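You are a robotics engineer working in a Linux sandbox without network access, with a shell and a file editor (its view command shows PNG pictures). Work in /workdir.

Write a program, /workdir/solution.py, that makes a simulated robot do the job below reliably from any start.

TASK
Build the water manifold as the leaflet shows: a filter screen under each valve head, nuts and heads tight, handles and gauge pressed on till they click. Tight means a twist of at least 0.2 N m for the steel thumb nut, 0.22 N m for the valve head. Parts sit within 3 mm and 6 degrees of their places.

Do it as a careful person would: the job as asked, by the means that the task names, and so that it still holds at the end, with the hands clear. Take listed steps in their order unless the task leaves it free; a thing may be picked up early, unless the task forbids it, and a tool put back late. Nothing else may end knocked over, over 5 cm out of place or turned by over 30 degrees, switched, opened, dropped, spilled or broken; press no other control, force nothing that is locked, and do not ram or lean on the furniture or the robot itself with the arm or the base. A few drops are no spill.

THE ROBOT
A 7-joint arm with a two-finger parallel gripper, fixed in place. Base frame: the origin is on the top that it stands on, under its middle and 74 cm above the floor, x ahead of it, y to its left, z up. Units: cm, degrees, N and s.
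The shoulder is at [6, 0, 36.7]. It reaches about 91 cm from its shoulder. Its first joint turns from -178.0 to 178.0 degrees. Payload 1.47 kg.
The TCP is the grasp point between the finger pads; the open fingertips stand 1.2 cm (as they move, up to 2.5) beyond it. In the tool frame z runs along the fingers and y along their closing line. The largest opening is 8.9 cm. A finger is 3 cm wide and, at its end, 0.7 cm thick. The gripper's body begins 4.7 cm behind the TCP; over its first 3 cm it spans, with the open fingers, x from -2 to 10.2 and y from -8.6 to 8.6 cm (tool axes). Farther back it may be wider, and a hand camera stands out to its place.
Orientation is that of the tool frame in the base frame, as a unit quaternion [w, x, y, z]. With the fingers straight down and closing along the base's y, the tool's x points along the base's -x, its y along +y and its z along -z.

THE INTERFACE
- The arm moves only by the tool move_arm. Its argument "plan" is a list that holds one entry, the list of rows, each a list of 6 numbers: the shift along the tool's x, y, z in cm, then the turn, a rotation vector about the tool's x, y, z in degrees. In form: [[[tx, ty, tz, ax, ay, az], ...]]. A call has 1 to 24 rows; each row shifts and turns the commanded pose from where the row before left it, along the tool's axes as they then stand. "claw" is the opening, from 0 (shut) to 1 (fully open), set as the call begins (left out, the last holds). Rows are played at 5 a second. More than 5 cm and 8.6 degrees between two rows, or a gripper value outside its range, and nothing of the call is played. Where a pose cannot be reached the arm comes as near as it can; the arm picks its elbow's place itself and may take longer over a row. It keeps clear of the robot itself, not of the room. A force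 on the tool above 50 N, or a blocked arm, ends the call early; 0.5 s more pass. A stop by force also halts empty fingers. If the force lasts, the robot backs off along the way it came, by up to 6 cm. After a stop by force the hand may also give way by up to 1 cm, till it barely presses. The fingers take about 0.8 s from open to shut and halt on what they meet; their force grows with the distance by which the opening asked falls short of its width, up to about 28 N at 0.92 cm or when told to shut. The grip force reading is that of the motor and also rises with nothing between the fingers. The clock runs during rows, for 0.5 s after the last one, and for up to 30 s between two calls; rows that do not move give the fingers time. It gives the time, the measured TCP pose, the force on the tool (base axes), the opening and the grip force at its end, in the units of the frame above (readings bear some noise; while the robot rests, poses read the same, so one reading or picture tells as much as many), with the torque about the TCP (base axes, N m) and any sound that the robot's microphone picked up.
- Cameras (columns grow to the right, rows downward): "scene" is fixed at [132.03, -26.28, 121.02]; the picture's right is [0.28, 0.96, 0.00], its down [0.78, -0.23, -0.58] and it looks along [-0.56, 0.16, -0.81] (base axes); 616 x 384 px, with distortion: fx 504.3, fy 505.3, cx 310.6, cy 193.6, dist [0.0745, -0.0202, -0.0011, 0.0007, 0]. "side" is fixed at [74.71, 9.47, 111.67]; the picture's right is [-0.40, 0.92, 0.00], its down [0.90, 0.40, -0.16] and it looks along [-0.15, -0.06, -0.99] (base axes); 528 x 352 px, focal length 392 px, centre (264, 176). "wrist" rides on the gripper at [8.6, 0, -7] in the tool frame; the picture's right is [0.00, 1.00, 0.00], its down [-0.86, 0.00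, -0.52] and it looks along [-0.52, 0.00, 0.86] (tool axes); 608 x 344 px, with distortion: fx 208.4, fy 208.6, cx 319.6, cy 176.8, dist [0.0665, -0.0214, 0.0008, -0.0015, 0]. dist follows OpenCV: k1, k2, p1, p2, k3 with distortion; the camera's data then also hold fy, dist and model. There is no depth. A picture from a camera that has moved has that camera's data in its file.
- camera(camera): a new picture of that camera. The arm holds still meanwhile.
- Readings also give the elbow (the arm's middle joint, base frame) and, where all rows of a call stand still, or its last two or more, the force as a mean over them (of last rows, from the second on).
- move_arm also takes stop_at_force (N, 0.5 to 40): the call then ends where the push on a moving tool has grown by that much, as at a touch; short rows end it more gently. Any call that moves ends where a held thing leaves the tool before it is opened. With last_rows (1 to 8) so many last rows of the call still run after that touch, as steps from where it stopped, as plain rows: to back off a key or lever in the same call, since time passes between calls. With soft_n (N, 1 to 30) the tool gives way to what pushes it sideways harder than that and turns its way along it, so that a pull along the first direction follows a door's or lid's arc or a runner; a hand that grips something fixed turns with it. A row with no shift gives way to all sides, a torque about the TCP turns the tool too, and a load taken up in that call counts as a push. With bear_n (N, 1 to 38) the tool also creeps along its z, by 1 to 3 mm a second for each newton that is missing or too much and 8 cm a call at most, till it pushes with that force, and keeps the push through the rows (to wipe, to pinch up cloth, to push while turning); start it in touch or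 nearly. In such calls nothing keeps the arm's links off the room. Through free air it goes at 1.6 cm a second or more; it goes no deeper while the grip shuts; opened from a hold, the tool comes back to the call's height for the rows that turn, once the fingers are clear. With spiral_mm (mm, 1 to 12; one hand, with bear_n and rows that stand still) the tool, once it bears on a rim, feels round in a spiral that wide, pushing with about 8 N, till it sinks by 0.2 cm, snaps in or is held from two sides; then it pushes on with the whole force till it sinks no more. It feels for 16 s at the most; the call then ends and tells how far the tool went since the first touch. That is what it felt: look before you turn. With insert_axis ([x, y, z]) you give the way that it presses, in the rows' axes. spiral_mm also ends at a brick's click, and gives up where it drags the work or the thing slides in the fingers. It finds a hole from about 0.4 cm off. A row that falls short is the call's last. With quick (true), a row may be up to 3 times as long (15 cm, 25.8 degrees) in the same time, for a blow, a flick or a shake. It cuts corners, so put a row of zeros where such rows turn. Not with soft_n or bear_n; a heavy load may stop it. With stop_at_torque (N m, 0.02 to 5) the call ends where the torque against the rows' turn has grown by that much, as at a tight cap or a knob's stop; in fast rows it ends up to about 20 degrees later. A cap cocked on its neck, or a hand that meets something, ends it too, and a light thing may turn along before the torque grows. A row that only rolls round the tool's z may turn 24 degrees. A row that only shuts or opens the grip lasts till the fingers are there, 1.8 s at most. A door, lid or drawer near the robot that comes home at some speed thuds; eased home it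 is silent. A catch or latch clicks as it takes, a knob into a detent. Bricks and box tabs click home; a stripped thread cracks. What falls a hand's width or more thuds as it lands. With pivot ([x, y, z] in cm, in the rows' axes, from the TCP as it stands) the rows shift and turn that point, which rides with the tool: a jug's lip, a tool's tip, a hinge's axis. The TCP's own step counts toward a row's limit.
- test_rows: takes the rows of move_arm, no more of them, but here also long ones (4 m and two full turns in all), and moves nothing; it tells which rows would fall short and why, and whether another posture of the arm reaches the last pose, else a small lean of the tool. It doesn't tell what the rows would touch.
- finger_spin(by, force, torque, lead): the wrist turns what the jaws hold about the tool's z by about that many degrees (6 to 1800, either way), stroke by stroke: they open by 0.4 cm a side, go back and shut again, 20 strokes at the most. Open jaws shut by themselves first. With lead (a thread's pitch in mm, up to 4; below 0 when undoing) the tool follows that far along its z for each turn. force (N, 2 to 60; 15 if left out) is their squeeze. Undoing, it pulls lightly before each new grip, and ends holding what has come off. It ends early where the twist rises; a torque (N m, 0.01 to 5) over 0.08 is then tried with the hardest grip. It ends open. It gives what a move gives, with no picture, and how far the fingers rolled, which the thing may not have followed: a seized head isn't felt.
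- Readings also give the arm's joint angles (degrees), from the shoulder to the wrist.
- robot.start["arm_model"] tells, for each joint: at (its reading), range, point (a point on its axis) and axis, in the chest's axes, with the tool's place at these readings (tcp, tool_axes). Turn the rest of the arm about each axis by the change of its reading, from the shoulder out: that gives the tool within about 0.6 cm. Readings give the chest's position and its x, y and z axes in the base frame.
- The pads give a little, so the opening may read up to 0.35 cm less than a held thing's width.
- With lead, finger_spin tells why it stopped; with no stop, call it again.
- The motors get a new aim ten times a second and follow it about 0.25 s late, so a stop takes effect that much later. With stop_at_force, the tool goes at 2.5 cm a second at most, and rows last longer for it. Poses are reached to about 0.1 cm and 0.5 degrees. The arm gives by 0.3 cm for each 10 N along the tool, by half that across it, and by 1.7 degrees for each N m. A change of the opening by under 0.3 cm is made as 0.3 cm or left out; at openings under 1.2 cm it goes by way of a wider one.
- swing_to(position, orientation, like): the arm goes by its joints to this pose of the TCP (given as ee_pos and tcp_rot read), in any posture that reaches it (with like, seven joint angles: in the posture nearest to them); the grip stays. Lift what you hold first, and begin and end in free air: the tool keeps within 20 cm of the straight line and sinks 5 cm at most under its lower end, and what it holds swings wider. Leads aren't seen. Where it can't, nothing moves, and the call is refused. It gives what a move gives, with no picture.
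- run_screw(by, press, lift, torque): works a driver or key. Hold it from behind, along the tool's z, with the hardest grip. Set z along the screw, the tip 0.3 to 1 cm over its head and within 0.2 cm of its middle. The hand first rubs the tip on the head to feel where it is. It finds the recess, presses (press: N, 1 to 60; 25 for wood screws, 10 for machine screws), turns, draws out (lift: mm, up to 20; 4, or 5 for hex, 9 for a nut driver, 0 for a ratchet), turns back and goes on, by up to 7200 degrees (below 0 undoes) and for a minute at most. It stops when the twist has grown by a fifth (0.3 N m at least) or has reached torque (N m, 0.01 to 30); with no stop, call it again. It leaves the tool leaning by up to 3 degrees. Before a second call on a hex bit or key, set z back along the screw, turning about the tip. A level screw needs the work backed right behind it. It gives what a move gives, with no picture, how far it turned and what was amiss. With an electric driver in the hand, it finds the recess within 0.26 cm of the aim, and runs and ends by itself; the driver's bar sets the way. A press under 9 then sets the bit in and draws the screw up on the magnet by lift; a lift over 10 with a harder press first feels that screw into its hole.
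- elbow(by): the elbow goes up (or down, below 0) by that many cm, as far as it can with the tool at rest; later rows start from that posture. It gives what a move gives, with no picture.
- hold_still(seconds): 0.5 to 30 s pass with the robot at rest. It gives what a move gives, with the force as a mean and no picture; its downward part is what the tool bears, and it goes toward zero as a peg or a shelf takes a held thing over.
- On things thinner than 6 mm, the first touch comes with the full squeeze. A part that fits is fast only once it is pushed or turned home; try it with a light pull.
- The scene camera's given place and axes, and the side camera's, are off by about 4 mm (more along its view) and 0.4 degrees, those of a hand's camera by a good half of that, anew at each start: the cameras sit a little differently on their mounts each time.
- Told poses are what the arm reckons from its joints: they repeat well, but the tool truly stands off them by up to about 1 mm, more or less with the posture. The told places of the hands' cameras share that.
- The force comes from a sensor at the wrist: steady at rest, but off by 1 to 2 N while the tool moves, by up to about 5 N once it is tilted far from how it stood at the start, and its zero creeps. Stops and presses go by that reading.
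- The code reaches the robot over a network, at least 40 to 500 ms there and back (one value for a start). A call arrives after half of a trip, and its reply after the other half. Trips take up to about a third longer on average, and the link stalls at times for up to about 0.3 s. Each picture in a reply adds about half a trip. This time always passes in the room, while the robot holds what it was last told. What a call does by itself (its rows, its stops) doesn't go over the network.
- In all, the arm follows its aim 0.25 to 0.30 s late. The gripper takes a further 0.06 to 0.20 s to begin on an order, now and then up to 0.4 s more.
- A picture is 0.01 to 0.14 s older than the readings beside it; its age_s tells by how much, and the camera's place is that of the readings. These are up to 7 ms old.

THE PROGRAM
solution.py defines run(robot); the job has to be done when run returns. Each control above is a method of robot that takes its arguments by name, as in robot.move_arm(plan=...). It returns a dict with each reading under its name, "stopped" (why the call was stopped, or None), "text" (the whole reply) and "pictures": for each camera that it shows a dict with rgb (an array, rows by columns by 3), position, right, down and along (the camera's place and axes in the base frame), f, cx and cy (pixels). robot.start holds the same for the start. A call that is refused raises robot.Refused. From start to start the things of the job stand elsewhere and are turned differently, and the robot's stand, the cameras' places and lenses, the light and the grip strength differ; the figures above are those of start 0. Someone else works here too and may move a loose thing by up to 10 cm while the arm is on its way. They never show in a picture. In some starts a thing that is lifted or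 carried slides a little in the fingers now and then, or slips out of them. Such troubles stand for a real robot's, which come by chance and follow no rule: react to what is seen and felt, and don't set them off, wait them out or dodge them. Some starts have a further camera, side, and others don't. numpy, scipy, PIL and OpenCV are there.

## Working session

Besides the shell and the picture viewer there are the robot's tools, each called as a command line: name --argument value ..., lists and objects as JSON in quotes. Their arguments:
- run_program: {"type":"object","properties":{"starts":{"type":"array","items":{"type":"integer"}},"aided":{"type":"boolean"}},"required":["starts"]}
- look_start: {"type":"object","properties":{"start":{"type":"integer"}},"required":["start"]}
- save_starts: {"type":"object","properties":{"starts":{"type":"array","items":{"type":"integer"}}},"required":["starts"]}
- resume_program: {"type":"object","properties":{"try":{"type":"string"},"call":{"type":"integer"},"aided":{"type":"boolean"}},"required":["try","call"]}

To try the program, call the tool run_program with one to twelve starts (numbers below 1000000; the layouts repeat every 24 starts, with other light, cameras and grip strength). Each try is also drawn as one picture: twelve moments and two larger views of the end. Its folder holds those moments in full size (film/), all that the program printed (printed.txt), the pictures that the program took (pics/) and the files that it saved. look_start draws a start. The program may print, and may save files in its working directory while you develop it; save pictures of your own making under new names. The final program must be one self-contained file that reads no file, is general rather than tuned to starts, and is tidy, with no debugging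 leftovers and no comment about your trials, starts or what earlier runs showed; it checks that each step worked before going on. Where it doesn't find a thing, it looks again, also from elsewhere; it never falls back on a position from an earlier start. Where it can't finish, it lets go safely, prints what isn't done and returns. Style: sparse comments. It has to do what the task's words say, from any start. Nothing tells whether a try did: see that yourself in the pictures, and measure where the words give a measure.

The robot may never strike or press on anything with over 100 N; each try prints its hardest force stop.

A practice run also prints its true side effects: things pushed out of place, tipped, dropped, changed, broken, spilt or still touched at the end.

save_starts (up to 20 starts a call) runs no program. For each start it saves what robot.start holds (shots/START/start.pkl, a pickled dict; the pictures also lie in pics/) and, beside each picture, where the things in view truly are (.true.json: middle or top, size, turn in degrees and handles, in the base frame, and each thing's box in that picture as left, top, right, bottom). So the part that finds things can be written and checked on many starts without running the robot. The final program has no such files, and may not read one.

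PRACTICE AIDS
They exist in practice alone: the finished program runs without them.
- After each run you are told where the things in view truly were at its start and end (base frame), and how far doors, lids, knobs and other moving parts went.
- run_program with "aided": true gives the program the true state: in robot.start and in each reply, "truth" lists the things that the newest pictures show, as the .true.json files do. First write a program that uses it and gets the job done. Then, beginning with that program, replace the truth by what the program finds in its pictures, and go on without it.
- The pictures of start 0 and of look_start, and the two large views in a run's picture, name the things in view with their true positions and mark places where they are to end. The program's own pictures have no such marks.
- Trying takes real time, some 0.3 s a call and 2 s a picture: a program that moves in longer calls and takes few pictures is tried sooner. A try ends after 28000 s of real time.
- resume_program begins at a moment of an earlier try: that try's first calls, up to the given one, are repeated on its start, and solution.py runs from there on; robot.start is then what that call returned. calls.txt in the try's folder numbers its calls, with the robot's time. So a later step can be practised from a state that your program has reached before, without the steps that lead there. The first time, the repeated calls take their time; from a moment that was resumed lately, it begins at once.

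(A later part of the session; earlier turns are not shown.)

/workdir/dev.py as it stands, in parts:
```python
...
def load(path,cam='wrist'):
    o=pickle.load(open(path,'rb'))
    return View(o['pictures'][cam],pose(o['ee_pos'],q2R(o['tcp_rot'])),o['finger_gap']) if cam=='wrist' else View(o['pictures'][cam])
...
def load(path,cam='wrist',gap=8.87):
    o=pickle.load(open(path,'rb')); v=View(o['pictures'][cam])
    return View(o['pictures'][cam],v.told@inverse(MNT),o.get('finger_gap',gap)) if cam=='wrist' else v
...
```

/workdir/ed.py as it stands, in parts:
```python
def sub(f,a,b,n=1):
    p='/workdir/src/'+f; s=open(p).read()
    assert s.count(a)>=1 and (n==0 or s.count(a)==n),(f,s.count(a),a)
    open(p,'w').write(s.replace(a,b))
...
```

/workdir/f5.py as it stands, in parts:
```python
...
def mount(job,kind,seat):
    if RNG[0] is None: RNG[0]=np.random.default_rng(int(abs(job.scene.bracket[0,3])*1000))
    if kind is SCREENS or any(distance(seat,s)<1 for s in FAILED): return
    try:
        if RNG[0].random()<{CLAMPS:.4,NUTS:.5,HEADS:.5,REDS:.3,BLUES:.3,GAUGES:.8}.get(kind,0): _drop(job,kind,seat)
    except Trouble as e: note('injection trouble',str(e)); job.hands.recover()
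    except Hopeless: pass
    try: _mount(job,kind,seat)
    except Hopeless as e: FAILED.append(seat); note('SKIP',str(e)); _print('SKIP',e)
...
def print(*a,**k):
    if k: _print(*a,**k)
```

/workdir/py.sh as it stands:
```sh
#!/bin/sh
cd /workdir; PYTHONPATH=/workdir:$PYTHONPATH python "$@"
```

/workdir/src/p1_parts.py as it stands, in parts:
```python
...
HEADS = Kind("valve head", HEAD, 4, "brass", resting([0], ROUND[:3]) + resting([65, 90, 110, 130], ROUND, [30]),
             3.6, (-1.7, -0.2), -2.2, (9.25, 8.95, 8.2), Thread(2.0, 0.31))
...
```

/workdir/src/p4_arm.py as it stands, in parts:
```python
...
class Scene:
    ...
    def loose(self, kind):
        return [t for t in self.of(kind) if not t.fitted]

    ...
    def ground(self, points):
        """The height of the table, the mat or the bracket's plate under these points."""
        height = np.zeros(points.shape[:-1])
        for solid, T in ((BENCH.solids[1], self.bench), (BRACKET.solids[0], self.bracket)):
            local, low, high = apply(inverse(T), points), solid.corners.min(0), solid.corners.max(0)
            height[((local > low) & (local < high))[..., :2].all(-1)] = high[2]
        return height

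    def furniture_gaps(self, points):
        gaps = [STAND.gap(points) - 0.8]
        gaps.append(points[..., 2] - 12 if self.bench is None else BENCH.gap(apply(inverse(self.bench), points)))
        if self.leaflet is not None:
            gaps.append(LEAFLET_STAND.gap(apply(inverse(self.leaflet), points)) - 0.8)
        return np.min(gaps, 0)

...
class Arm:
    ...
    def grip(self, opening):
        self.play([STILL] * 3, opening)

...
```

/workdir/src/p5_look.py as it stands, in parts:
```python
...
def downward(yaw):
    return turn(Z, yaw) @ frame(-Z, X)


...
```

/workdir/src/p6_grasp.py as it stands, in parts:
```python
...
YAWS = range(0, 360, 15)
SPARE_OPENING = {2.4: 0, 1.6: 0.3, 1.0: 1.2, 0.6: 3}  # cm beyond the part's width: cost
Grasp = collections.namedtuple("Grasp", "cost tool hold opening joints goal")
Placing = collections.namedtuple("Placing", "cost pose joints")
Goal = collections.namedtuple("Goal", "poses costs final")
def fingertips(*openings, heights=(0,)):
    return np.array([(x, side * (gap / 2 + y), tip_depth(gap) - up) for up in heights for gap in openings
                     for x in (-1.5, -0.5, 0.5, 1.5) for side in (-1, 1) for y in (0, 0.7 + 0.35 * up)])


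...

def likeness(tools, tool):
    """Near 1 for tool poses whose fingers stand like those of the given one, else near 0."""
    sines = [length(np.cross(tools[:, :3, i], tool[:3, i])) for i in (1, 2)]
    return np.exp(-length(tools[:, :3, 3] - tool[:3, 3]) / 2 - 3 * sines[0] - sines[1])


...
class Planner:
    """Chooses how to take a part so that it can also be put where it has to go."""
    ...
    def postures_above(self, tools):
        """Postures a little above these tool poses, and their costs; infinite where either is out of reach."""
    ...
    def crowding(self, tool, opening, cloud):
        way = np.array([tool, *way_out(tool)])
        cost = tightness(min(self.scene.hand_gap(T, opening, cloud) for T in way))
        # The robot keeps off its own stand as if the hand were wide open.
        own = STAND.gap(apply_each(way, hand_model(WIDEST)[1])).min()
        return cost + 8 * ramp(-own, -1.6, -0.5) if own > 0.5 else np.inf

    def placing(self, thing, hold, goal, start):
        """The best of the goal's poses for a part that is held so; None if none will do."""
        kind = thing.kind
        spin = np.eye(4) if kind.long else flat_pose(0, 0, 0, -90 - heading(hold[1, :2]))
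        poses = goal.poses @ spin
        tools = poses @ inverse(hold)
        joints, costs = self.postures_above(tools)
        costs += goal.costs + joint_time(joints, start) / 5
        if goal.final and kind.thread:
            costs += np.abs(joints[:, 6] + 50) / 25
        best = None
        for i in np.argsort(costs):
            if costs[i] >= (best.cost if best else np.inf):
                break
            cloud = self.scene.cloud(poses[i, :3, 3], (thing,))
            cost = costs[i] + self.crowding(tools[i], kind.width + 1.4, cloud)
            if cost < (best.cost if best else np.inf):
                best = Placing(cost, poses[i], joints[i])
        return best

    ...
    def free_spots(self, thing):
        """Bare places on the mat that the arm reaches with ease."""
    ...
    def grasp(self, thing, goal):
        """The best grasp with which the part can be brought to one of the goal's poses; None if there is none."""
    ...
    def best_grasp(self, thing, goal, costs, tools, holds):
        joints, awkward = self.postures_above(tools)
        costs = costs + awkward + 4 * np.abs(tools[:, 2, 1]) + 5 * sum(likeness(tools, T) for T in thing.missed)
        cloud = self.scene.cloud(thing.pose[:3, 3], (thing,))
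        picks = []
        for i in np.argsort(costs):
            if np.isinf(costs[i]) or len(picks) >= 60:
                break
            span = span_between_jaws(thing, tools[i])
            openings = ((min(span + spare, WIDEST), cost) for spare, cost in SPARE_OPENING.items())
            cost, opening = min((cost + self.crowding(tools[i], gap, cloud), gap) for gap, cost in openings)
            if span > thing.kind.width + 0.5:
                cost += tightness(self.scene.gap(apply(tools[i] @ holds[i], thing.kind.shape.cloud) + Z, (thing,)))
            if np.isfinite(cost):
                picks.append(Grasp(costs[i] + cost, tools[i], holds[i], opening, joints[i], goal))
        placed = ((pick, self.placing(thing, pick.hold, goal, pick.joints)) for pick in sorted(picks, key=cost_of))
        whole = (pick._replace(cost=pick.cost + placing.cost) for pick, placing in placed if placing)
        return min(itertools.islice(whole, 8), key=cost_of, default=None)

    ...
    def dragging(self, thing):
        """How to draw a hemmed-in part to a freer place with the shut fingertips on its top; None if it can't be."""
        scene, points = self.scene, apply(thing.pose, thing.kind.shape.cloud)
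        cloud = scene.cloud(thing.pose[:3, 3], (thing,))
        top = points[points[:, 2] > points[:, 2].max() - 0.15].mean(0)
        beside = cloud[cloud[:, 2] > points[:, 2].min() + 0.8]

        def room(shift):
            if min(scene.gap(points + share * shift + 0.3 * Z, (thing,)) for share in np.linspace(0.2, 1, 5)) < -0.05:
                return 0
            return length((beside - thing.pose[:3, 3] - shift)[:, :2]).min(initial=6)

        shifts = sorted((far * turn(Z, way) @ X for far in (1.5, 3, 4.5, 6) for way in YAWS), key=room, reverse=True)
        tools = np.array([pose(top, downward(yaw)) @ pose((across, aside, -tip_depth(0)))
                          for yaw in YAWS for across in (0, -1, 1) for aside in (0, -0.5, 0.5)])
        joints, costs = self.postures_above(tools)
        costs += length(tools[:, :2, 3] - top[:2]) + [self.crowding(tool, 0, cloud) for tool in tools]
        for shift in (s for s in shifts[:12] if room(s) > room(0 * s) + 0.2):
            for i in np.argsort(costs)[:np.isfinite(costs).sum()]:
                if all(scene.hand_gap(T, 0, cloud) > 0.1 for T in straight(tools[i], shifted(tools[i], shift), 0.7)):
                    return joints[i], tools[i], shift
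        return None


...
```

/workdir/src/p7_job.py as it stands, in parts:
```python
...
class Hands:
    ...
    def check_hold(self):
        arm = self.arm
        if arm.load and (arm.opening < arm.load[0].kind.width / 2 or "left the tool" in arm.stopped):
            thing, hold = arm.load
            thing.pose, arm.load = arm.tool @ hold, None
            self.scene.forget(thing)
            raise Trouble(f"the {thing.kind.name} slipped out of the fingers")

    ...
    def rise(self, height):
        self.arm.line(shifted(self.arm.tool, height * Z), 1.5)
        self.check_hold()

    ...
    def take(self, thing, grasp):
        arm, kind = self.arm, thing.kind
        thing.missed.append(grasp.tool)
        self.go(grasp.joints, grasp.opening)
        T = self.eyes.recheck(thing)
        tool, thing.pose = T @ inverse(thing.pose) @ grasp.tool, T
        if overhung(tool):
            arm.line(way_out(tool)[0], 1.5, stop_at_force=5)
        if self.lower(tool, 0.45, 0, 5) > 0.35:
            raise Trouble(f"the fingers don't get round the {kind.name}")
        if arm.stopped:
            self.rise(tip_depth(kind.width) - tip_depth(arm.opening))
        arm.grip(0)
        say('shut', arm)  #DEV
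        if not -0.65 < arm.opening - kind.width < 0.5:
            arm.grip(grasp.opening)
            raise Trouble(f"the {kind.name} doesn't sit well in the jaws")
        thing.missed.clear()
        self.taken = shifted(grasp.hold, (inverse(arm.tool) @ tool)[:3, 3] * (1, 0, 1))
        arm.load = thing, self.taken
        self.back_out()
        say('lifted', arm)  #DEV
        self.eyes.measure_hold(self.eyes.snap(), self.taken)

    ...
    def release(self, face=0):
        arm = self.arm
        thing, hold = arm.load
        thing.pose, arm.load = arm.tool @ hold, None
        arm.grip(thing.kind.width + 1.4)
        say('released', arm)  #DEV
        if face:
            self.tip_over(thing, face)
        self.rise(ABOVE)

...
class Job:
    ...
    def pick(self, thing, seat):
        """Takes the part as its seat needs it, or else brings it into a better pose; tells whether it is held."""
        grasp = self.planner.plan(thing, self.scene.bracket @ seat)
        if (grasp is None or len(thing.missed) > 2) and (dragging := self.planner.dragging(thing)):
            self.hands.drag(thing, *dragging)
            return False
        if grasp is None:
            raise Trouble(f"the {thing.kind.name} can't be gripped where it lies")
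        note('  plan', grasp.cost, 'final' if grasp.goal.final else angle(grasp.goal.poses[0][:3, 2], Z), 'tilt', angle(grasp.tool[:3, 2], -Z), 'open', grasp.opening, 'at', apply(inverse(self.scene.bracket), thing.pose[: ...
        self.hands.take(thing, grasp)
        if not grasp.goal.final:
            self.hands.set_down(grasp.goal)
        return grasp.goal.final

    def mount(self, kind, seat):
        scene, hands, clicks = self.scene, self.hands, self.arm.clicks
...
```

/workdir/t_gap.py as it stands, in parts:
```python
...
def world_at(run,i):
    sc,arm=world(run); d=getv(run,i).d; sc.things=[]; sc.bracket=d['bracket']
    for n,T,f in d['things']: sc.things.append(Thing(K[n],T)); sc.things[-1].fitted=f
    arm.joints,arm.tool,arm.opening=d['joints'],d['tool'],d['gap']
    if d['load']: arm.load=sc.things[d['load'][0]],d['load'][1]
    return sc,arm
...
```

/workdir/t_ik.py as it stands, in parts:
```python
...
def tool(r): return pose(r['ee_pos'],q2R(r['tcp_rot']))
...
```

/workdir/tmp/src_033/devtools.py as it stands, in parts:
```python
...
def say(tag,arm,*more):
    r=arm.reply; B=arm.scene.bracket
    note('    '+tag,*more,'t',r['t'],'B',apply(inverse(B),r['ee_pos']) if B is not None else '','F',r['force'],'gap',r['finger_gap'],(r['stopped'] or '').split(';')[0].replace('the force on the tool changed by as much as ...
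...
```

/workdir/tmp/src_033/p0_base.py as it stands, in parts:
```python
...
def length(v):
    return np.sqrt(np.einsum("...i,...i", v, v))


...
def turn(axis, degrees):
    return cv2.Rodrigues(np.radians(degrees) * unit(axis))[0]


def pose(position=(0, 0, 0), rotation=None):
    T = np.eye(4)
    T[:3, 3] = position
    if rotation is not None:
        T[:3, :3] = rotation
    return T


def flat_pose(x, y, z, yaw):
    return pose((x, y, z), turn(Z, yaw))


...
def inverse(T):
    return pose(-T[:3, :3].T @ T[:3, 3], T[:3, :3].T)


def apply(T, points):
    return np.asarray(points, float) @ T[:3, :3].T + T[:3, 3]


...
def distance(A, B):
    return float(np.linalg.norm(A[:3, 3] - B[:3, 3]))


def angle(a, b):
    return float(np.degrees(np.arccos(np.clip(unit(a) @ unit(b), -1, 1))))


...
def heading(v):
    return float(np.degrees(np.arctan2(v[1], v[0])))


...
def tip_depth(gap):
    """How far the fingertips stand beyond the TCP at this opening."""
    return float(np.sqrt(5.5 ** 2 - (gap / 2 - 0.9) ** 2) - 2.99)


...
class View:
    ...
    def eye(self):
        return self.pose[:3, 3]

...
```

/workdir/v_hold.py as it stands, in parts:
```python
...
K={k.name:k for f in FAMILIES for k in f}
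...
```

View /workdir/tmp/a.png

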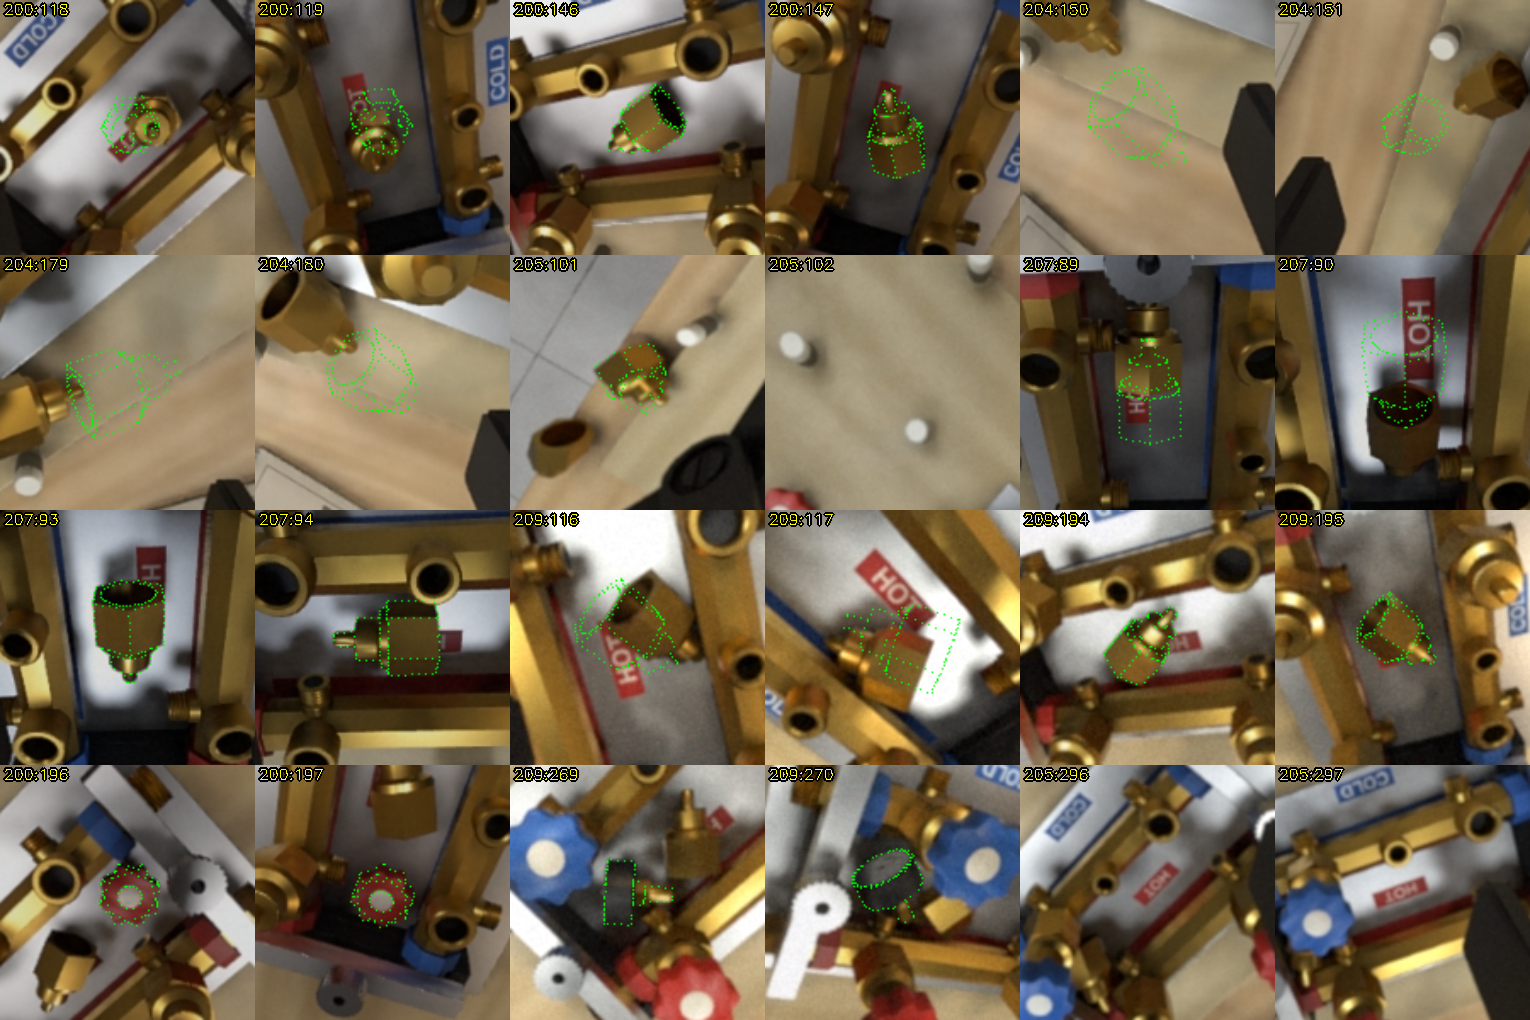

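```bash
cd /workdir; cat > tmp/e.py <<'EOF'
from ed import *
sub('p6_grasp.py','"cost tool hold opening joints goal")','"cost tool hold width opening joints goal")')
sub('p6_grasp.py','Grasp(costs[i] + cost, tools[i], holds[i], opening, joints[i], goal))','Grasp(costs[i] + cost, tools[i], holds[i], thing.kind.width, opening, joints[i], goal))')
sub('p6_grasp.py','''def likeness(tools, tool):''','''def pinches(thing):
    """Grips from above on a part's outermost points, however it lies: (cost, tool pose, width)."""
    for yaw, lean in itertools.product(range(0, 360, 10), (0, -15, 15)):
        R = downward(yaw) @ turn(Y, lean)
        points = apply(thing.pose, thing.kind.shape.cloud) @ R
        width, y = np.ptp(points[:, 1]), points[:, 1]
        ends = np.array([points[y < y.min() + 0.1].mean(0), points[y > y.max() - 0.1].mean(0)])
        skew = angle(ends[1] - ends[0], Y)
        for across, depth in itertools.product((0, -0.5, 0.5, -1, 1), (0.45, 0.9)):
            margin = min(depth, 1.5 - abs(across) - np.ptp(ends[:, 0]) / 2)
            if skew < 28 and margin > 0.3:
                tcp = (ends[:, 0].mean() + across, ends[:, 1].mean(), ends[:, 2].max() + depth - tip_depth(width))
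                yield skew / 8 + 1 / margin, pose(R @ tcp, R), width


def squaring(kind, hold):
    """The turn of a round part about its axis after which the jaws close along its y."""
    return np.eye(4) if kind.long else flat_pose(0, 0, 0, -90 - heading(hold[1, :2]))


def likeness(tools, tool):''')
sub('p6_grasp.py','''        spin = np.eye(4) if kind.long else flat_pose(0, 0, 0, -90 - heading(hold[1, :2]))
        poses = goal.poses @ spin
''','''        poses = goal.poses @ squaring(kind, hold)
''')
sub('p6_grasp.py','''        return grasp

    def dragging(''','''        return grasp if grasp or kind.long else self.fishing(thing)

    def fishing(self, thing):
        """A pinch that gets a hemmed-in part out onto the bare mat; None if there is none."""
        scene, kind, options = self.scene, thing.kind, list(pinches(thing))
        if not options:
            return None
        costs, tools, widths = map(np.array, zip(*options))
        joints, awkward = self.postures_above(tools)
        costs += awkward + 5 * sum(likeness(tools, T) for T in thing.missed)
        cloud, picks = scene.cloud(thing.pose[:3, 3], (thing,)), []
        for i in np.flatnonzero(np.isfinite(costs)):
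            tips = apply(tools[i], fingertips(widths[i]))
            picks += [(costs[i] + cost + self.crowding(tools[i], widths[i] + spare, cloud), i, widths[i] + spare)
                      for spare, cost in SPARE_OPENING.items() if min(tips[:, 2] - scene.ground(tips)) > 0.1]
        cost, i, opening = min(picks, default=(np.inf, 0, 0))
        if np.isinf(cost):
            return None
        hold, R = inverse(tools[i]) @ thing.pose, thing.pose[:3, :3]
        rests = np.array([pose(spot - (kind.shape.corners @ R[2]).min() * Z, turn(Z, yaw) @ R)
                          for spot in self.free_spots(thing) for yaw in YAWS])
        goal = Goal(rests @ inverse(squaring(kind, hold)), 0, False)
        return Grasp(cost, tools[i], hold, widths[i], opening, joints[i], goal)

    def dragging(''')
sub('p6_grasp.py','''            return length((beside - thing.pose[:3, 3] - shift)[:, :2]).min(initial=6)
''','''            place = thing.pose[:3, 3] + shift
            return length((beside - place)[:, :2]).min(initial=scene.furniture_gaps(place + 10 * Z) / 2)
''')
sub('p7_job.py','''            self.rise(tip_depth(kind.width) - tip_depth(arm.opening))''','''            self.rise(tip_depth(grasp.width) - tip_depth(arm.opening))''')
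sub('p7_job.py','''arm.opening - kind.width < 0.5:
            arm.grip(grasp.opening)''','''arm.opening - grasp.width < 0.5:
            arm.grip(grasp.opening)''')
sub('p7_job.py','''        arm.grip(thing.kind.width + 1.4)
        say('released\'''','''        arm.grip(max(thing.kind.width, arm.opening) + 1.4)
        say('released\'''')
sub('p7_job.py','arm.opening < arm.load[0].kind.width / 2 or','arm.opening < 0.4 * arm.load[0].kind.width or')
EOF
./py.sh tmp/e.py; cat > t_fish.py <<'EOF'
from t_gap import *
import time
H='valve head'
for run,i,name in [('035_start200',118,H),('035_start200',122,H),('035_start200',149,H),('035_start204',150,H),('035_start204',179,H),('035_start207',89,H),('035_start207',96,H),('035_start209',116,H),('035_start209',168,H),('035_start209',197,H),('035_start200',199,'red handle'),('035_start209',272,'gauge'),('035_start205',55,'thumb nut')][int(sys.argv[1])::2]:
    sc,arm=world_at(run,i); th=min(sc.loose(K[name]),key=lambda t:distance(t.pose,sc.bracket)); P=Planner(arm,sc); t=time.time()
    if name!=H: sc.things=[x for x in sc.things if x.fitted or x.kind is not HEADS]
    g=P.fishing(th); t=time.time()-t; d=P.dragging(th)
    print(run[-3:],i,name,apply(inverse(sc.bracket),th.pose[:3,3]),th.pose[:3,2]@sc.bracket[:3,:3],'%.0fs'%t,g and 'cost %.1f w %.1f open %.1f y %s'%(g.cost,g.width,g.opening,g.tool[:3,1]@sc.bracket[:3,:3]),g and bool(P.placing(th,g.hold,g.goal,g.joints)),'drag',d and d[2]@sc.bracket[:3,:3])
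EOF
python t_fish.py 0 & python t_fish.py 1; wait; grep -h "traced valve" runs/035_start205/log.txt | sed 's/  */ /g' | cut -c1-80 | head -20
```

```text
200 122 valve head [-0.6  0.2  4.2] [0. 0. 1.] 4s cost 3.4 w 3.1 open 5.5 y [-1.   0.2  0. ] True drag None
204 150 valve head [ 7.5 10.2  2.7] [-0.8  0.5 -0.4] 1s cost 4.4 w 5.2 open 7.6 y [-0.9  0.3  0. ] True drag [-4.1  1.8  0. ]
207 89 valve head [4.9 0.1 3.1] [ 0.9 -0.  -0.3] 2s None None drag [-3.   0.1  0. ]
209 116 valve head [ 1.2 -1.7  3.2] [-0.8 -0.5 -0.3] 2s None None drag [-0.   1.5  0. ]
209 197 valve head [ 0.6 -0.3  3.2] [-0.8 -0.6 -0. ] 3s cost 4.3 w 5.2 open 7.6 y [-1.  -0.1  0. ] True drag None
209 272 gauge [5.2 0.7 3.5] [ 0.7 -0.7 -0. ] 7s None None drag [-2.9 -0.8  0. ]
200 118 valve head [-1.9  0.7  4.2] [0. 0. 1.] 4s cost 4.1 w 3.6 open 5.2 y [-1.  -0.3  0. ] True drag [ 1.3 -0.7  0. ]
200 149 valve head [0.  0.1 3.2] [ 0.9  0.4 -0. ] 3s cost 3.2 w 5.2 open 6.8 y [-1.  -0.1  0. ] True drag None
204 179 valve head [ 6.5 11.   3.1] [-0.8  0.6  0. ] 2s cost 2.9 w 5.2 open 7.6 y [-0.9  0.3  0. ] True drag [-3.5  2.8  0. ]
207 96 valve head [ 1.9 -0.2  3.3] [ 1. -0. -0.] 3s cost 3.7 w 4.9 open 7.3 y [-1.  0.  0.] True drag None
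209 168 valve head [ 1.2 -1.1  3.2] [-0.8 -0.6  0. ] 4s None None drag None
200 199 red handle [-6.9 -0.6  2.6] [0. 0. 1.] 4s None None drag [6.  0.2 0. ]
205 55 thumb nut [-7.   1.4  2.8] [-0.3 -0.   0.9] 5s None None drag None
103 traced valve head 0.09 0.33 [ 7.46 -0.85 3.09] [-0.79 -0.14 -0.6 ]
174 traced valve head 0.02 0.14 [ 1.9 -1.19 6.96] [-0.99 0.15 -0.02]
174 traced valve head 0.08 0.3 [ 7.38 -1. 3.05] [-0.84 -0.17 -0.51]
174 traced valve head 0.09 0.35 [8.14 1.16 4.41] [-0.86 0.17 0.48]
190 traced valve head 0.0 0.18 [-6.5 2.94 3.3 ] [-0.87 0. -0.5 ]
190 traced valve head 0.09 0.3 [ 7.38 -1. 3.07] [-0.85 -0.17 -0.51]
190 traced valve head 0.1 0.34 [8.12 1.17 4.42] [-0.87 0.16 0.47]
206 traced valve head 0.01 0.19 [-5.23 -3.03 4.16] [-0.5 -0. -0.87]
206 traced valve head 0.08 0.3 [ 7.47 -0.92 3.05] [-0.83 -0.16 -0.54]
206 traced valve head 0.08 0.31 [ 7.41 -0.95 3.01] [-0.84 -0.16 -0.52]
225 traced valve head 0.01 0.08 [-6.34 0.3 5. ] [-0.5 0. -0.87]
225 traced valve head 0.08 0.31 [ 7.4 -1.02 3.08] [-0.84 -0.17 -0.51]
225 traced valve head 0.1 0.35 [8.14 1.16 4.39] [-0.87 0.17 0.47]
241 traced valve head 0.02 0.14 [ 2.03 -1.23 6.94] [-1. 0. -0.]
241 traced valve head 0.07 0.29 [ 7.4 -1.01 3.05] [-0.85 -0.17 -0.5 ]
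241 traced valve head 0.08 0.33 [8.15 1.17 4.4 ] [-0.86 0.17 0.48]
257 traced valve head 0.0 0.19 [-5.22 -3.03 4.15] [-0.5 -0. -0.87]
257 traced valve head 0.08 0.31 [ 7.42 -0.99 3. ] [-0.84 -0.15 -0.52]
257 traced valve head 0.08 0.33 [8.13 1.18 4.34] [-0.87 0.16 0.47]
```

```bash
cd /workdir; cat > tmp/e.py <<'EOF'
from ed import *
sub('p6_grasp.py','for far in (1.5, 3, 4.5, 6) for way in YAWS), key','for far in range(1, 7) for way in YAWS), key')
sub('p6_grasp.py','shifts[:12] if','shifts[:20] if')
EOF
./py.sh tmp/e.py; sed -i 's/{CLAMPS:.4,NUTS:.5,HEADS:.5,REDS:.3,BLUES:.3,GAUGES:.8}/{CLAMPS:.2,NUTS:.3,HEADS:.7,REDS:.4,BLUES:.4,GAUGES:.6}/' f5.py; ./mk.sh f5.py
```

```text
(no output)
```

run_program --starts '[200,204,207,209,211,213]' --aided true

```text
start 200: the program ran to its end; ended at 3002 s after 919 calls; force stops 0; side effects: none; picture: runs/036_start200/film.png
truly, at the start (base frame, cm): manifold bracket middle [50.0, 2.6, 4.5], turned 133.0 degrees; hot water bar middle [62.9, -25.4, 3.4], turned 133.0 degrees; cold water bar middle [70.9, -20.5, 3.4], turned -55.0 degrees; clamp bar middle [77.4, -18.3, 1.9], turned -137.0 degrees; clamp bar middle [81.0, -17.6, 1.9], turned 44.0 degrees; filter screen middle [36.3, -0.3, 2.5], turned 121.0 degrees; filter screen middle [41.5, 33.2, 2.5], turned -82.0 degrees; filter screen middle [45.1, 28.5, 2.5], turned -73.0 degrees; filter screen middle [28.7, 33.3, 2.5], turned -157.0 degrees; steel thumb nut middle [72.2, 0.1, 2.1], turned 176.0 degrees; steel thumb nut middle [71.0, 11.8, 0.9], turned 108.0 degrees; valve head middle [33.7, 30.0, 2.8], turned 95.0 degrees; valve head middle [27.5, 25.2, 2.8], turned 46.0 degrees; valve head middle [39.8, 21.7, 2.8], turned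 -55.0 degrees; valve head middle [26.1, 39.8, 1.4], turned -26.0 degrees; red valve handle middle [31.1, 14.8, 2.1], turned -1.0 degrees
truly, at the end (base frame, cm): manifold bracket middle [49.7, 2.5, 4.5], turned 134.0 degrees; hot water bar middle [46.6, -0.5, 4.6], turned 134.0 degrees; cold water bar middle [52.9, 5.6, 4.6], turned 134.0 degrees; clamp bar middle [42.2, 9.6, 6.1], turned 133.0 degrees; clamp bar middle [56.5, -5.3, 6.1], turned -46.0 degrees; filter screen middle [36.3, -0.3, 2.5], turned 121.0 degrees; filter screen middle [41.5, 33.2, 2.5], turned -82.0 degrees; filter screen middle [45.1, 28.5, 2.5], turned -73.0 degrees; filter screen middle [28.7, 33.3, 2.5], turned -157.0 degrees; steel thumb nut middle [42.2, 9.6, 7.7], turned 76.0 degrees; steel thumb nut middle [56.5, -5.3, 7.7], turned -147.0 degrees; valve head middle [47.8, 4.4, 3.3], turned 72.0 degrees; valve head middle [42.4, 3.1, 8.2], turned 119.0 degrees; valve head middle [51.0, 0.6, 3.3], turned -55.0 degrees; valve head middle [50.0, -4.9, 8.2], turned 44.0 degrees; red valve handle middle [50.0, -4.9, 10.5], turned -47.0 degrees
SKIP the valve head can't be fitted
SKIP the valve head can't be fitted

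start 204: the program ran to its end; ended at 2210 s after 723 calls; force stops 0; side effects: none; picture: runs/036_start204/film.png
truly, at the start (base frame, cm): manifold bracket middle [49.3, 3.9, 4.5], turned 129.0 degrees; hot water bar middle [60.0, -25.1, 3.4], turned 129.0 degrees; cold water bar middle [66.2, -20.1, 3.4], turned 129.0 degrees; clamp bar middle [78.4, -22.3, 1.9], turned 25.0 degrees; clamp bar middle [78.9, -16.0, 1.9], turned -141.0 degrees; filter screen middle [32.5, 3.0, 2.5], turned -46.0 degrees; filter screen middle [44.7, 36.9, 2.5], turned -87.0 degrees; filter screen middle [54.9, 29.9, 0.7], turned -49.0 degrees; filter screen middle [29.1, 37.8, 2.5], turned 30.0 degrees; steel thumb nut middle [76.1, -3.8, 2.1], turned -138.0 degrees; steel thumb nut middle [69.4, -3.7, 2.1], turned -57.0 degrees; valve head middle [40.1, 31.4, 2.8], turned -101.0 degrees; valve head middle [45.1, 24.3, 2.8], turned 3.0 degrees; valve head middle [40.1, 18.3, 2.8], turned -139.0 degrees; valve head middle [39.8, 41.8, 2.8], turned 55.0 degrees; red valve handle middle [34.2, 15.6, 2.1], turned 111.0 degrees
truly, at the end (base frame, cm): manifold bracket middle [49.2, 3.8, 4.5], turned 129.0 degrees; hot water bar middle [45.9, 1.0, 4.6], turned 129.0 degrees; cold water bar middle [52.7, 6.6, 4.6], turned 129.0 degrees; clamp bar middle [55.4, -4.5, 6.1], turned -51.0 degrees; clamp bar middle [42.4, 11.5, 6.1], turned 129.0 degrees; filter screen middle [32.6, 3.0, 2.5], turned -46.0 degrees; filter screen middle [44.8, 36.9, 2.5], turned -87.0 degrees; filter screen middle [54.9, 29.9, 0.7], turned -49.0 degrees; filter screen middle [29.1, 37.8, 2.5], turned 30.0 degrees; steel thumb nut middle [55.4, -4.5, 7.7], turned -151.0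 degrees; steel thumb nut middle [42.3, 11.5, 7.7], turned -24.0 degrees; valve head middle [49.0, -3.6, 8.2], turned -80.0 degrees; valve head middle [42.0, 4.9, 8.2], turned 159.0 degrees; valve head middle [54.6, -1.6, 3.2], turned -96.0 degrees; valve head middle [48.8, 10.6, 8.2], turned -126.0 degrees; red valve handle middle [49.0, -3.6, 10.5], turned 29.0 degrees
SKIP the valve head can't be fitted

start 207: the program ran to its end; ended at 1949 s after 651 calls; force stops 0; side effects: none; picture: runs/036_start207/film.png
truly, at the start (base frame, cm): manifold bracket middle [33.1, -30.6, 4.5], turned 92.0 degrees; hot water bar middle [24.2, -60.1, 3.4], turned 92.0 degrees; cold water bar middle [32.1, -59.8, 3.4], turned 92.0 degrees; clamp bar middle [41.9, -61.1, 1.9], turned -113.0 degrees; clamp bar middle [45.7, -72.6, 1.8], turned 26.0 degrees; filter screen middle [51.0, -44.7, 2.5], turned -55.0 degrees; filter screen middle [20.2, -17.0, 2.5], turned -105.0 degrees; filter screen middle [39.3, 0.8, 2.5], turned -150.0 degrees; filter screen middle [37.0, 4.6, 2.5], turned 52.0 degrees; steel thumb nut middle [50.8, -54.1, 2.1], turned -101.0 degrees; steel thumb nut middle [45.4, -38.5, 2.1], turned 23.0 degrees; valve head middle [45.8, -32.4, 2.8], turned 93.0 degrees; valve head middle [50.8, -15.6, 2.1], turned -86.0 degrees; valve head middle [46.6, -5.6, 2.8], turned -91.0 degrees; valve head middle [42.0, 6.9, 2.8], turned -41.0 degrees; red valve handle middle [26.3, -11.6, 2.1], turned 2.0 degrees
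truly, at the end (base frame, cm): manifold bracket middle [33.1, -30.6, 4.5], turned 92.0 degrees; hot water bar middle [28.7, -30.8, 4.6], turned 92.0 degrees; cold water bar middle [37.6, -30.5, 4.6], turned 92.0 degrees; clamp bar middle [32.3, -20.4, 6.1], turned 93.0 degrees; clamp bar middle [32.9, -40.8, 6.1], turned -88.0 degrees; filter screen middle [51.0, -44.7, 2.5], turned -55.0 degrees; filter screen middle [20.2, -17.0, 2.5], turned -105.0 degrees; filter screen middle [39.3, 0.8, 2.5], turned -150.0 degrees; filter screen middle [37.0, 4.6, 2.5], turned 52.0 degrees; steel thumb nut middle [33.0, -40.9, 7.7], turned -72.0 degrees; steel thumb nut middle [32.2, -20.3, 7.7], turned 9.0 degrees; valve head middle [28.0, -25.4, 8.2], turned 62.0 degrees; valve head middle [36.8, -25.0, 8.2], turned -118.0 degrees; valve head middle [33.6, -37.8, 3.3], turned -126.0 degrees; valve head middle [28.4, -36.4, 8.2], turned -118.0 degrees; red valve handle middle [28.0, -25.4, 10.5], turned -13.0 degrees
SKIP the valve head can't be fitted

start 209: the program ran to its end; ended at 2281 s after 759 calls; force stops 0; side effects: none; picture: runs/036_start209/film.png
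truly, at the start (base frame, cm): manifold bracket middle [56.2, 0.2, 4.5], turned 134.0 degrees; hot water bar middle [69.4, -27.7, 3.4], turned 134.0 degrees; cold water bar middle [75.1, -22.2, 3.4], turned 134.0 degrees; clamp bar middle [83.8, -20.4, 1.9], turned -136.0 degrees; clamp bar middle [85.3, -15.1, 1.9], turned -140.0 degrees; filter screen middle [48.0, 21.4, 2.5], turned -113.0 degrees; filter screen middle [45.7, 35.6, 2.5], turned -119.0 degrees; filter screen middle [44.6, 19.7, 2.5], turned 74.0 degrees; filter screen middle [28.4, 33.1, 1.3], turned 123.0 degrees; steel thumb nut middle [84.0, -5.5, 2.1], turned 145.0 degrees; steel thumb nut middle [74.8, -5.5, 2.1], turned 2.0 degrees; valve head middle [45.3, -8.2, 2.8], turned 53.0 degrees; valve head middle [59.4, 21.7, 2.8], turned 150.0 degrees; valve head middle [48.5, 30.0, 2.8], turned 140.0 degrees; valve head middle [40.3, 39.0, 2.8], turned 22.0 degrees; red valve handle middle [39.1, 10.2, 2.1], turned -54.0 degrees
truly, at the end (base frame, cm): manifold bracket middle [56.2, 0.1, 4.5], turned 134.0 degrees; hot water bar middle [53.1, -2.9, 4.6], turned 134.0 degrees; cold water bar middle [59.4, 3.3, 4.6], turned 134.0 degrees; clamp bar middle [48.6, 7.1, 6.1], turned 134.0 degrees; clamp bar middle [63.0, -7.6, 6.1], turned -46.0 degrees; filter screen middle [48.0, 21.4, 2.5], turned -113.0 degrees; filter screen middle [45.7, 35.6, 2.5], turned -119.0 degrees; filter screen middle [44.7, 19.7, 2.5], turned 74.0 degrees; filter screen middle [28.4, 33.1, 1.3], turned 123.0 degrees; steel thumb nut middle [63.0, -7.6, 7.7], turned 124.0 degrees; steel thumb nut middle [48.7, 7.2, 7.7], turned 52.0 degrees; valve head middle [48.9, 0.7, 8.2], turned 104.0 degrees; valve head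 middle [56.5, -7.2, 8.2], turned 104.0 degrees; valve head middle [55.2, 6.8, 8.2], turned 44.0 degrees; valve head middle [62.8, -1.0, 8.2], turned -76.0 degrees; red valve handle middle [48.9, 0.7, 10.5], turned -75.0 degrees

start 211: the program ran to its end; ended at 3195 s after 1128 calls; force stops 1, the hardest at 108 N; side effects: mani gauge on the floor; picture: runs/036_start211/film.png
truly, at the start (base frame, cm): manifold bracket middle [48.9, 0.3, 4.5], turned 136.0 degrees; hot water bar middle [63.1, -27.0, 3.4], turned 136.0 degrees; cold water bar middle [68.7, -21.3, 3.4], turned 136.0 degrees; clamp bar middle [77.3, -19.2, 1.9], turned -134.0 degrees; clamp bar middle [84.7, -15.6, 1.9], turned -80.0 degrees; filter screen middle [33.5, 40.5, 1.3], turned 115.0 degrees; filter screen middle [18.1, 7.4, 1.3], turned 101.0 degrees; filter screen middle [50.0, 18.1, 2.5], turned -151.0 degrees; filter screen middle [23.6, 39.4, 0.7], turned -154.0 degrees; steel thumb nut middle [75.8, -1.3, 2.1], turned 46.0 degrees; steel thumb nut middle [68.0, -1.3, 2.1], turned -66.0 degrees; valve head middle [29.2, 21.7, 2.8], turned -45.0 degrees; valve head middle [38.7, 32.3, 2.8], turned -153.0 degrees; valve head middle [45.9, 25.1, 2.8], turned 143.0 degrees; valve head middle [20.4, 33.6, 1.4], turned -8.0 degrees; red valve handle middle [25.3, 3.9, 2.1], turned 41.0 degrees
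truly, at the end (base frame, cm): manifold bracket middle [47.9, 0.0, 4.5], turned 140.0 degrees; hot water bar middle [45.1, -3.4, 4.6], turned 141.0 degrees; cold water bar middle [50.7, 3.4, 4.6], turned 140.0 degrees; clamp bar middle [39.7, 6.2, 6.1], turned 140.0 degrees; clamp bar middle [55.6, -6.9, 6.1], turned -39.0 degrees; filter screen middle [33.5, 40.5, 1.3], turned 115.0 degrees; filter screen middle [18.1, 7.4, 1.3], turned 101.0 degrees; filter screen middle [50.0, 18.1, 2.5], turned -151.0 degrees; filter screen middle [23.6, 39.4, 0.7], turned -154.0 degrees; steel thumb nut middle [55.5, -6.9, 7.7], turned 145.0 degrees; steel thumb nut middle [39.6, 6.2, 7.7], turned -54.0 degrees; valve head middle [49.0, -7.3, 8.2], turned -130.0 degrees; valve head middle [54.6, -0.5, 8.2], turned 50.0 degrees; valve head middle [40.5, -0.3, 8.2], turned 170.0 degrees; valve head middle [46.1, 6.5, 8.2], turned -67.0 degrees; red valve handle middle [40.6, -0.3, 10.5], turned 22.0 degrees
SKIP the blue handle can't be fitted
SKIP no gauge is to be found

start 213: the program ran to its end; ended at 3106 s after 1056 calls; force stops 0; side effects: none; picture: runs/036_start213/film.png
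truly, at the start (base frame, cm): manifold bracket middle [52.2, 5.8, 4.5], turned 134.0 degrees; hot water bar middle [65.3, -22.2, 3.4], turned 134.0 degrees; cold water bar middle [71.0, -16.6, 3.4], turned 134.0 degrees; clamp bar middle [77.2, -12.6, 1.9], turned 41.0 degrees; clamp bar middle [86.7, -10.0, 1.9], turned 18.0 degrees; filter screen middle [65.3, 16.4, 2.5], turned 107.0 degrees; filter screen middle [43.8, 45.1, 0.7], turned -45.0 degrees; filter screen middle [54.5, 30.6, 0.7], turned -46.0 degrees; filter screen middle [29.3, 33.9, 2.5], turned -39.0 degrees; steel thumb nut middle [65.4, -31.1, 1.2], turned -46.0 degrees; steel thumb nut middle [71.1, 5.4, 2.1], turned -94.0 degrees; valve head middle [66.3, 9.6, 2.8], turned -49.0 degrees; valve head middle [43.4, 36.8, 2.8], turned 122.0 degrees; valve head middle [38.3, 27.0, 2.8], turned -16.0 degrees; valve head middle [28.4, 44.8, 1.6], turned -72.0 degrees; red valve handle middle [32.9, 12.9, 2.1], turned 134.0 degrees
truly, at the end (base frame, cm): manifold bracket middle [52.1, 5.7, 4.5], turned 134.0 degrees; hot water bar middle [49.1, 2.7, 4.6], turned 134.0 degrees; cold water bar middle [55.4, 8.8, 4.6], turned 134.0 degrees; clamp bar middle [44.6, 12.8, 6.1], turned -46.0 degrees; clamp bar middle [59.0, -2.0, 6.1], turned -46.0 degrees; filter screen middle [65.3, 16.4, 2.5], turned 107.0 degrees; filter screen middle [43.8, 45.1, 0.7], turned -45.0 degrees; filter screen middle [54.5, 30.6, 0.7], turned -46.0 degrees; filter screen middle [29.3, 33.9, 2.5], turned -39.0 degrees; steel thumb nut middle [58.9, -2.0, 7.7], turned -28.0 degrees; steel thumb nut middle [44.6, 12.8, 7.7], turned -172.0 degrees; valve head middle [44.8, 6.3, 8.2], turned 119.0 degrees; valve head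 middle [51.1, 12.4, 8.2], turned -1.0 degrees; valve head middle [52.5, -1.6, 8.2], turned 104.0 degrees; valve head middle [58.8, 4.5, 8.2], turned -61.0 degrees; red valve handle middle [44.8, 6.3, 10.5], turned 135.0 degrees
SKIP the blue handle can't be fitted
```

```bash
cd /workdir; grep -n -B14 -A4 "passed its limit" runs/036_start211/log.txt | sed 's/  */ /g' | cut -c1-250
```

```text
490-230 inspect blue handle 2 0.48 0.52 blue handle ?
491-230 lower 0.72 [0.07 0. ] t 2049.2 B [ 4.84 -0.02 6.68] F [0.0, 0.2, -0.1] gap 0.0 stopped in row 6: touch
492-230 lower 0.74 [ 0.02 -0.02] t 2050.4 B [4.86 0.03 6.7 ] F [-0.5, -0.1, 0.6] gap 0.0 stopped in row 3: touch
493-230 TROUBLE the fingertips don't meet the blue handle t 2050.4 B [4.86 0.03 6.7 ] F [-0.5, -0.1, 0.6] gap 0.0 stopped in row 3: touch
494-232 traced blue handle 0.25 0.52 [ 4.94 -0.01 2.62] [-0. -0. 1.]
495-232 inspect blue handle 2 0.51 0.52 blue handle ?
496-232 travel fails 1 14 14 joints allow a turn about the tool's z of: [260.0, -140.0] [ 19.8 12.3 -13.8 145.7 8.6 22.2 -46.8] [ 5. 12. 0. 145. 0. 23. -40.] t 2091.9 B [ 4.9 -0.02 10.91] F [0.1, 0.3, 0.1] gap 0.0 stopped in row 14: the held thing le
497-232 TROUBLE the arm didn't get to its place t 2091.9 B [ 4.9 -0.02 10.91] F [0.1, 0.3, 0.1] gap 0.0 stopped in row 14: the held thing left the tool
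498-234 traced blue handle 0.22 0.52 [4.95 0.01 2.61] [-0. -0. 1.]
499-234 inspect blue handle 2 0.46 0.52 blue handle ?
500-234 travel fails 1 14 14 joints allow a turn about the tool's z of: [260.0, -140.0] [ 25.3 12.9 -18.9 145. 10.4 23.6 -48.2] [ 5. 12. 0. 145. 0. 23. -40.] t 2133.0 B [ 4.93 0.02 10.94] F [-0.3, 0.0, -0.3] gap 0.0 stopped in row 13: the held thing 
501-234 TROUBLE the arm didn't get to its place t 2133.0 B [ 4.93 0.02 10.94] F [-0.3, 0.0, -0.3] gap 0.0 stopped in row 13: the held thing left the tool
502-236 traced blue handle 0.24 0.53 [4.92 0.04 2.57] [ 0. -0. 1.]
503-236 inspect blue handle 2 0.51 0.52 blue handle ?
504:236 travel fails 1 14 14 joints allow a turn about the tool's z of: [260.0, -130.0] [ 27.6 8.3 -21.8 143.7 6.8 29.8 -48.1] [ 5. 12. 0. 145. 0. 23. -40.] t 2174.6 B [ 4.87 -0.41 13.83] F [0.2, -1.2, 2.0] gap 0.58 stopped in row 14: the force on th
505:236 TROUBLE the arm didn't get to its place t 2174.6 B [ 4.87 -0.41 13.83] F [0.2, -1.2, 2.0] gap 0.58 stopped in row 14: the force on the tool passed its limit at 108 N (the readings are from after the stop)
506-238 traced blue handle 0.15 0.43 [5.43 1.22 2.57] [ 0. -0. 1.]
507-240 traced blue handle 0.14 0.41 [5.43 1.22 2.57] [ 0. -0. 1.]
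508-240 inspect blue handle 4 0.29 0.41 blue handle ?
509-240 TROUBLE the blue handle can't be gripped where it lies t 2198.8 B [ 5.46 -5.25 13.51] F [-0.6, 0.7, 0.0] gap 8.89 
```

```bash
cd /workdir; for s in 200 204 207 209 211 213; do echo "== $s"; grep "FAULT\|SKIP\|TROUBLE\|dragged" runs/036_start$s/log.txt | sed 's/  */ /g; s/ t [0-9.]* B.*//; s/TROUBLE the//; s/\[[^]]*\]//g' | awk '{n=$1; $1=""; if($0==p){c++} else {if(p!="")printf "%s%s%s;", pn, p, (c>1?" x"c:""); p=$0; pn=n; c=1}} END{print pn p}' | sed 's/valve //g; s/where it lies//g; s/thumb //g'; done; grep -h dragged runs/03[56]_*/log.txt | sed 's/.*F \[//; s/\].*//' | awk -F, '{printf "%.0f ", sqrt($1*$1+$2*$2+$3*$3)}'
```

```text
== 200
58 nut slipped out of the fingers;78 FAULT head x2;117 dragged x3;174 head can't be gripped ;178 dragged;180 head can't be gripped ;182 dragged;184 head can't be gripped ;188 dragged;192 head can't be gripped  x8;210 SKIP the head can't be fitted;214 head can't be gripped  x14;242 SKIP the head can't be fitted;247 FAULT red handle;265 red handle doesn't go into its seat;288 FAULT gauge
== 204
60 FAULT head;65 dragged x3;71 head can't be gripped ;75 head slipped out of the fingers;100 FAULT head;129 dragged x2;142 head can't be gripped  x14;168 SKIP the head can't be fitted;173 FAULT red handle;188 dragged
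== 207
77 FAULT head;82 head can't be gripped  x3;127 dragged x3;135 head can't be gripped  x5;145 dragged;147 head can't be gripped  x8;161 SKIP the head can't be fitted;180 FAULT blue handle;185 dragged
== 209
29 clamp bar isn't where it was;77 FAULT head x2;200 FAULT gauge;206 fingers don't get round the gauge x3;214 dragged
== 211
48 FAULT nut;69 dragged;100 FAULT head x3;225 FAULT blue handle;230 fingertips don't meet the blue handle;232 arm didn't get to its place x3;240 blue handle can't be gripped  x10;276 SKIP the blue handle can't be fitted;404 SKIP no gauge is to be found
== 213
29 FAULT clamp bar;41 clamp bar doesn't sit well in the jaws;50 clamp bar slipped out of the fingers;92 FAULT nut;129 nut slipped out of the fingers;152 FAULT head;164 head slipped out of the fingers x2;200 FAULT head;205 dragged x2;274 FAULT blue handle;279 blue handle can't be gripped  x15;314 SKIP the blue handle can't be fitted;319 FAULT gauge;324 dragged
6 4 6 5 1 1 1 2 1 4 4 4 1 1 1 1 1 1 1 1 1 1 1 1 1 3 3 4 3 3 4 2 4 2 1 5 6 4 6 1 1 3 2 3 1 1 5 5 6 5 6 5 3 4 3 3 
```

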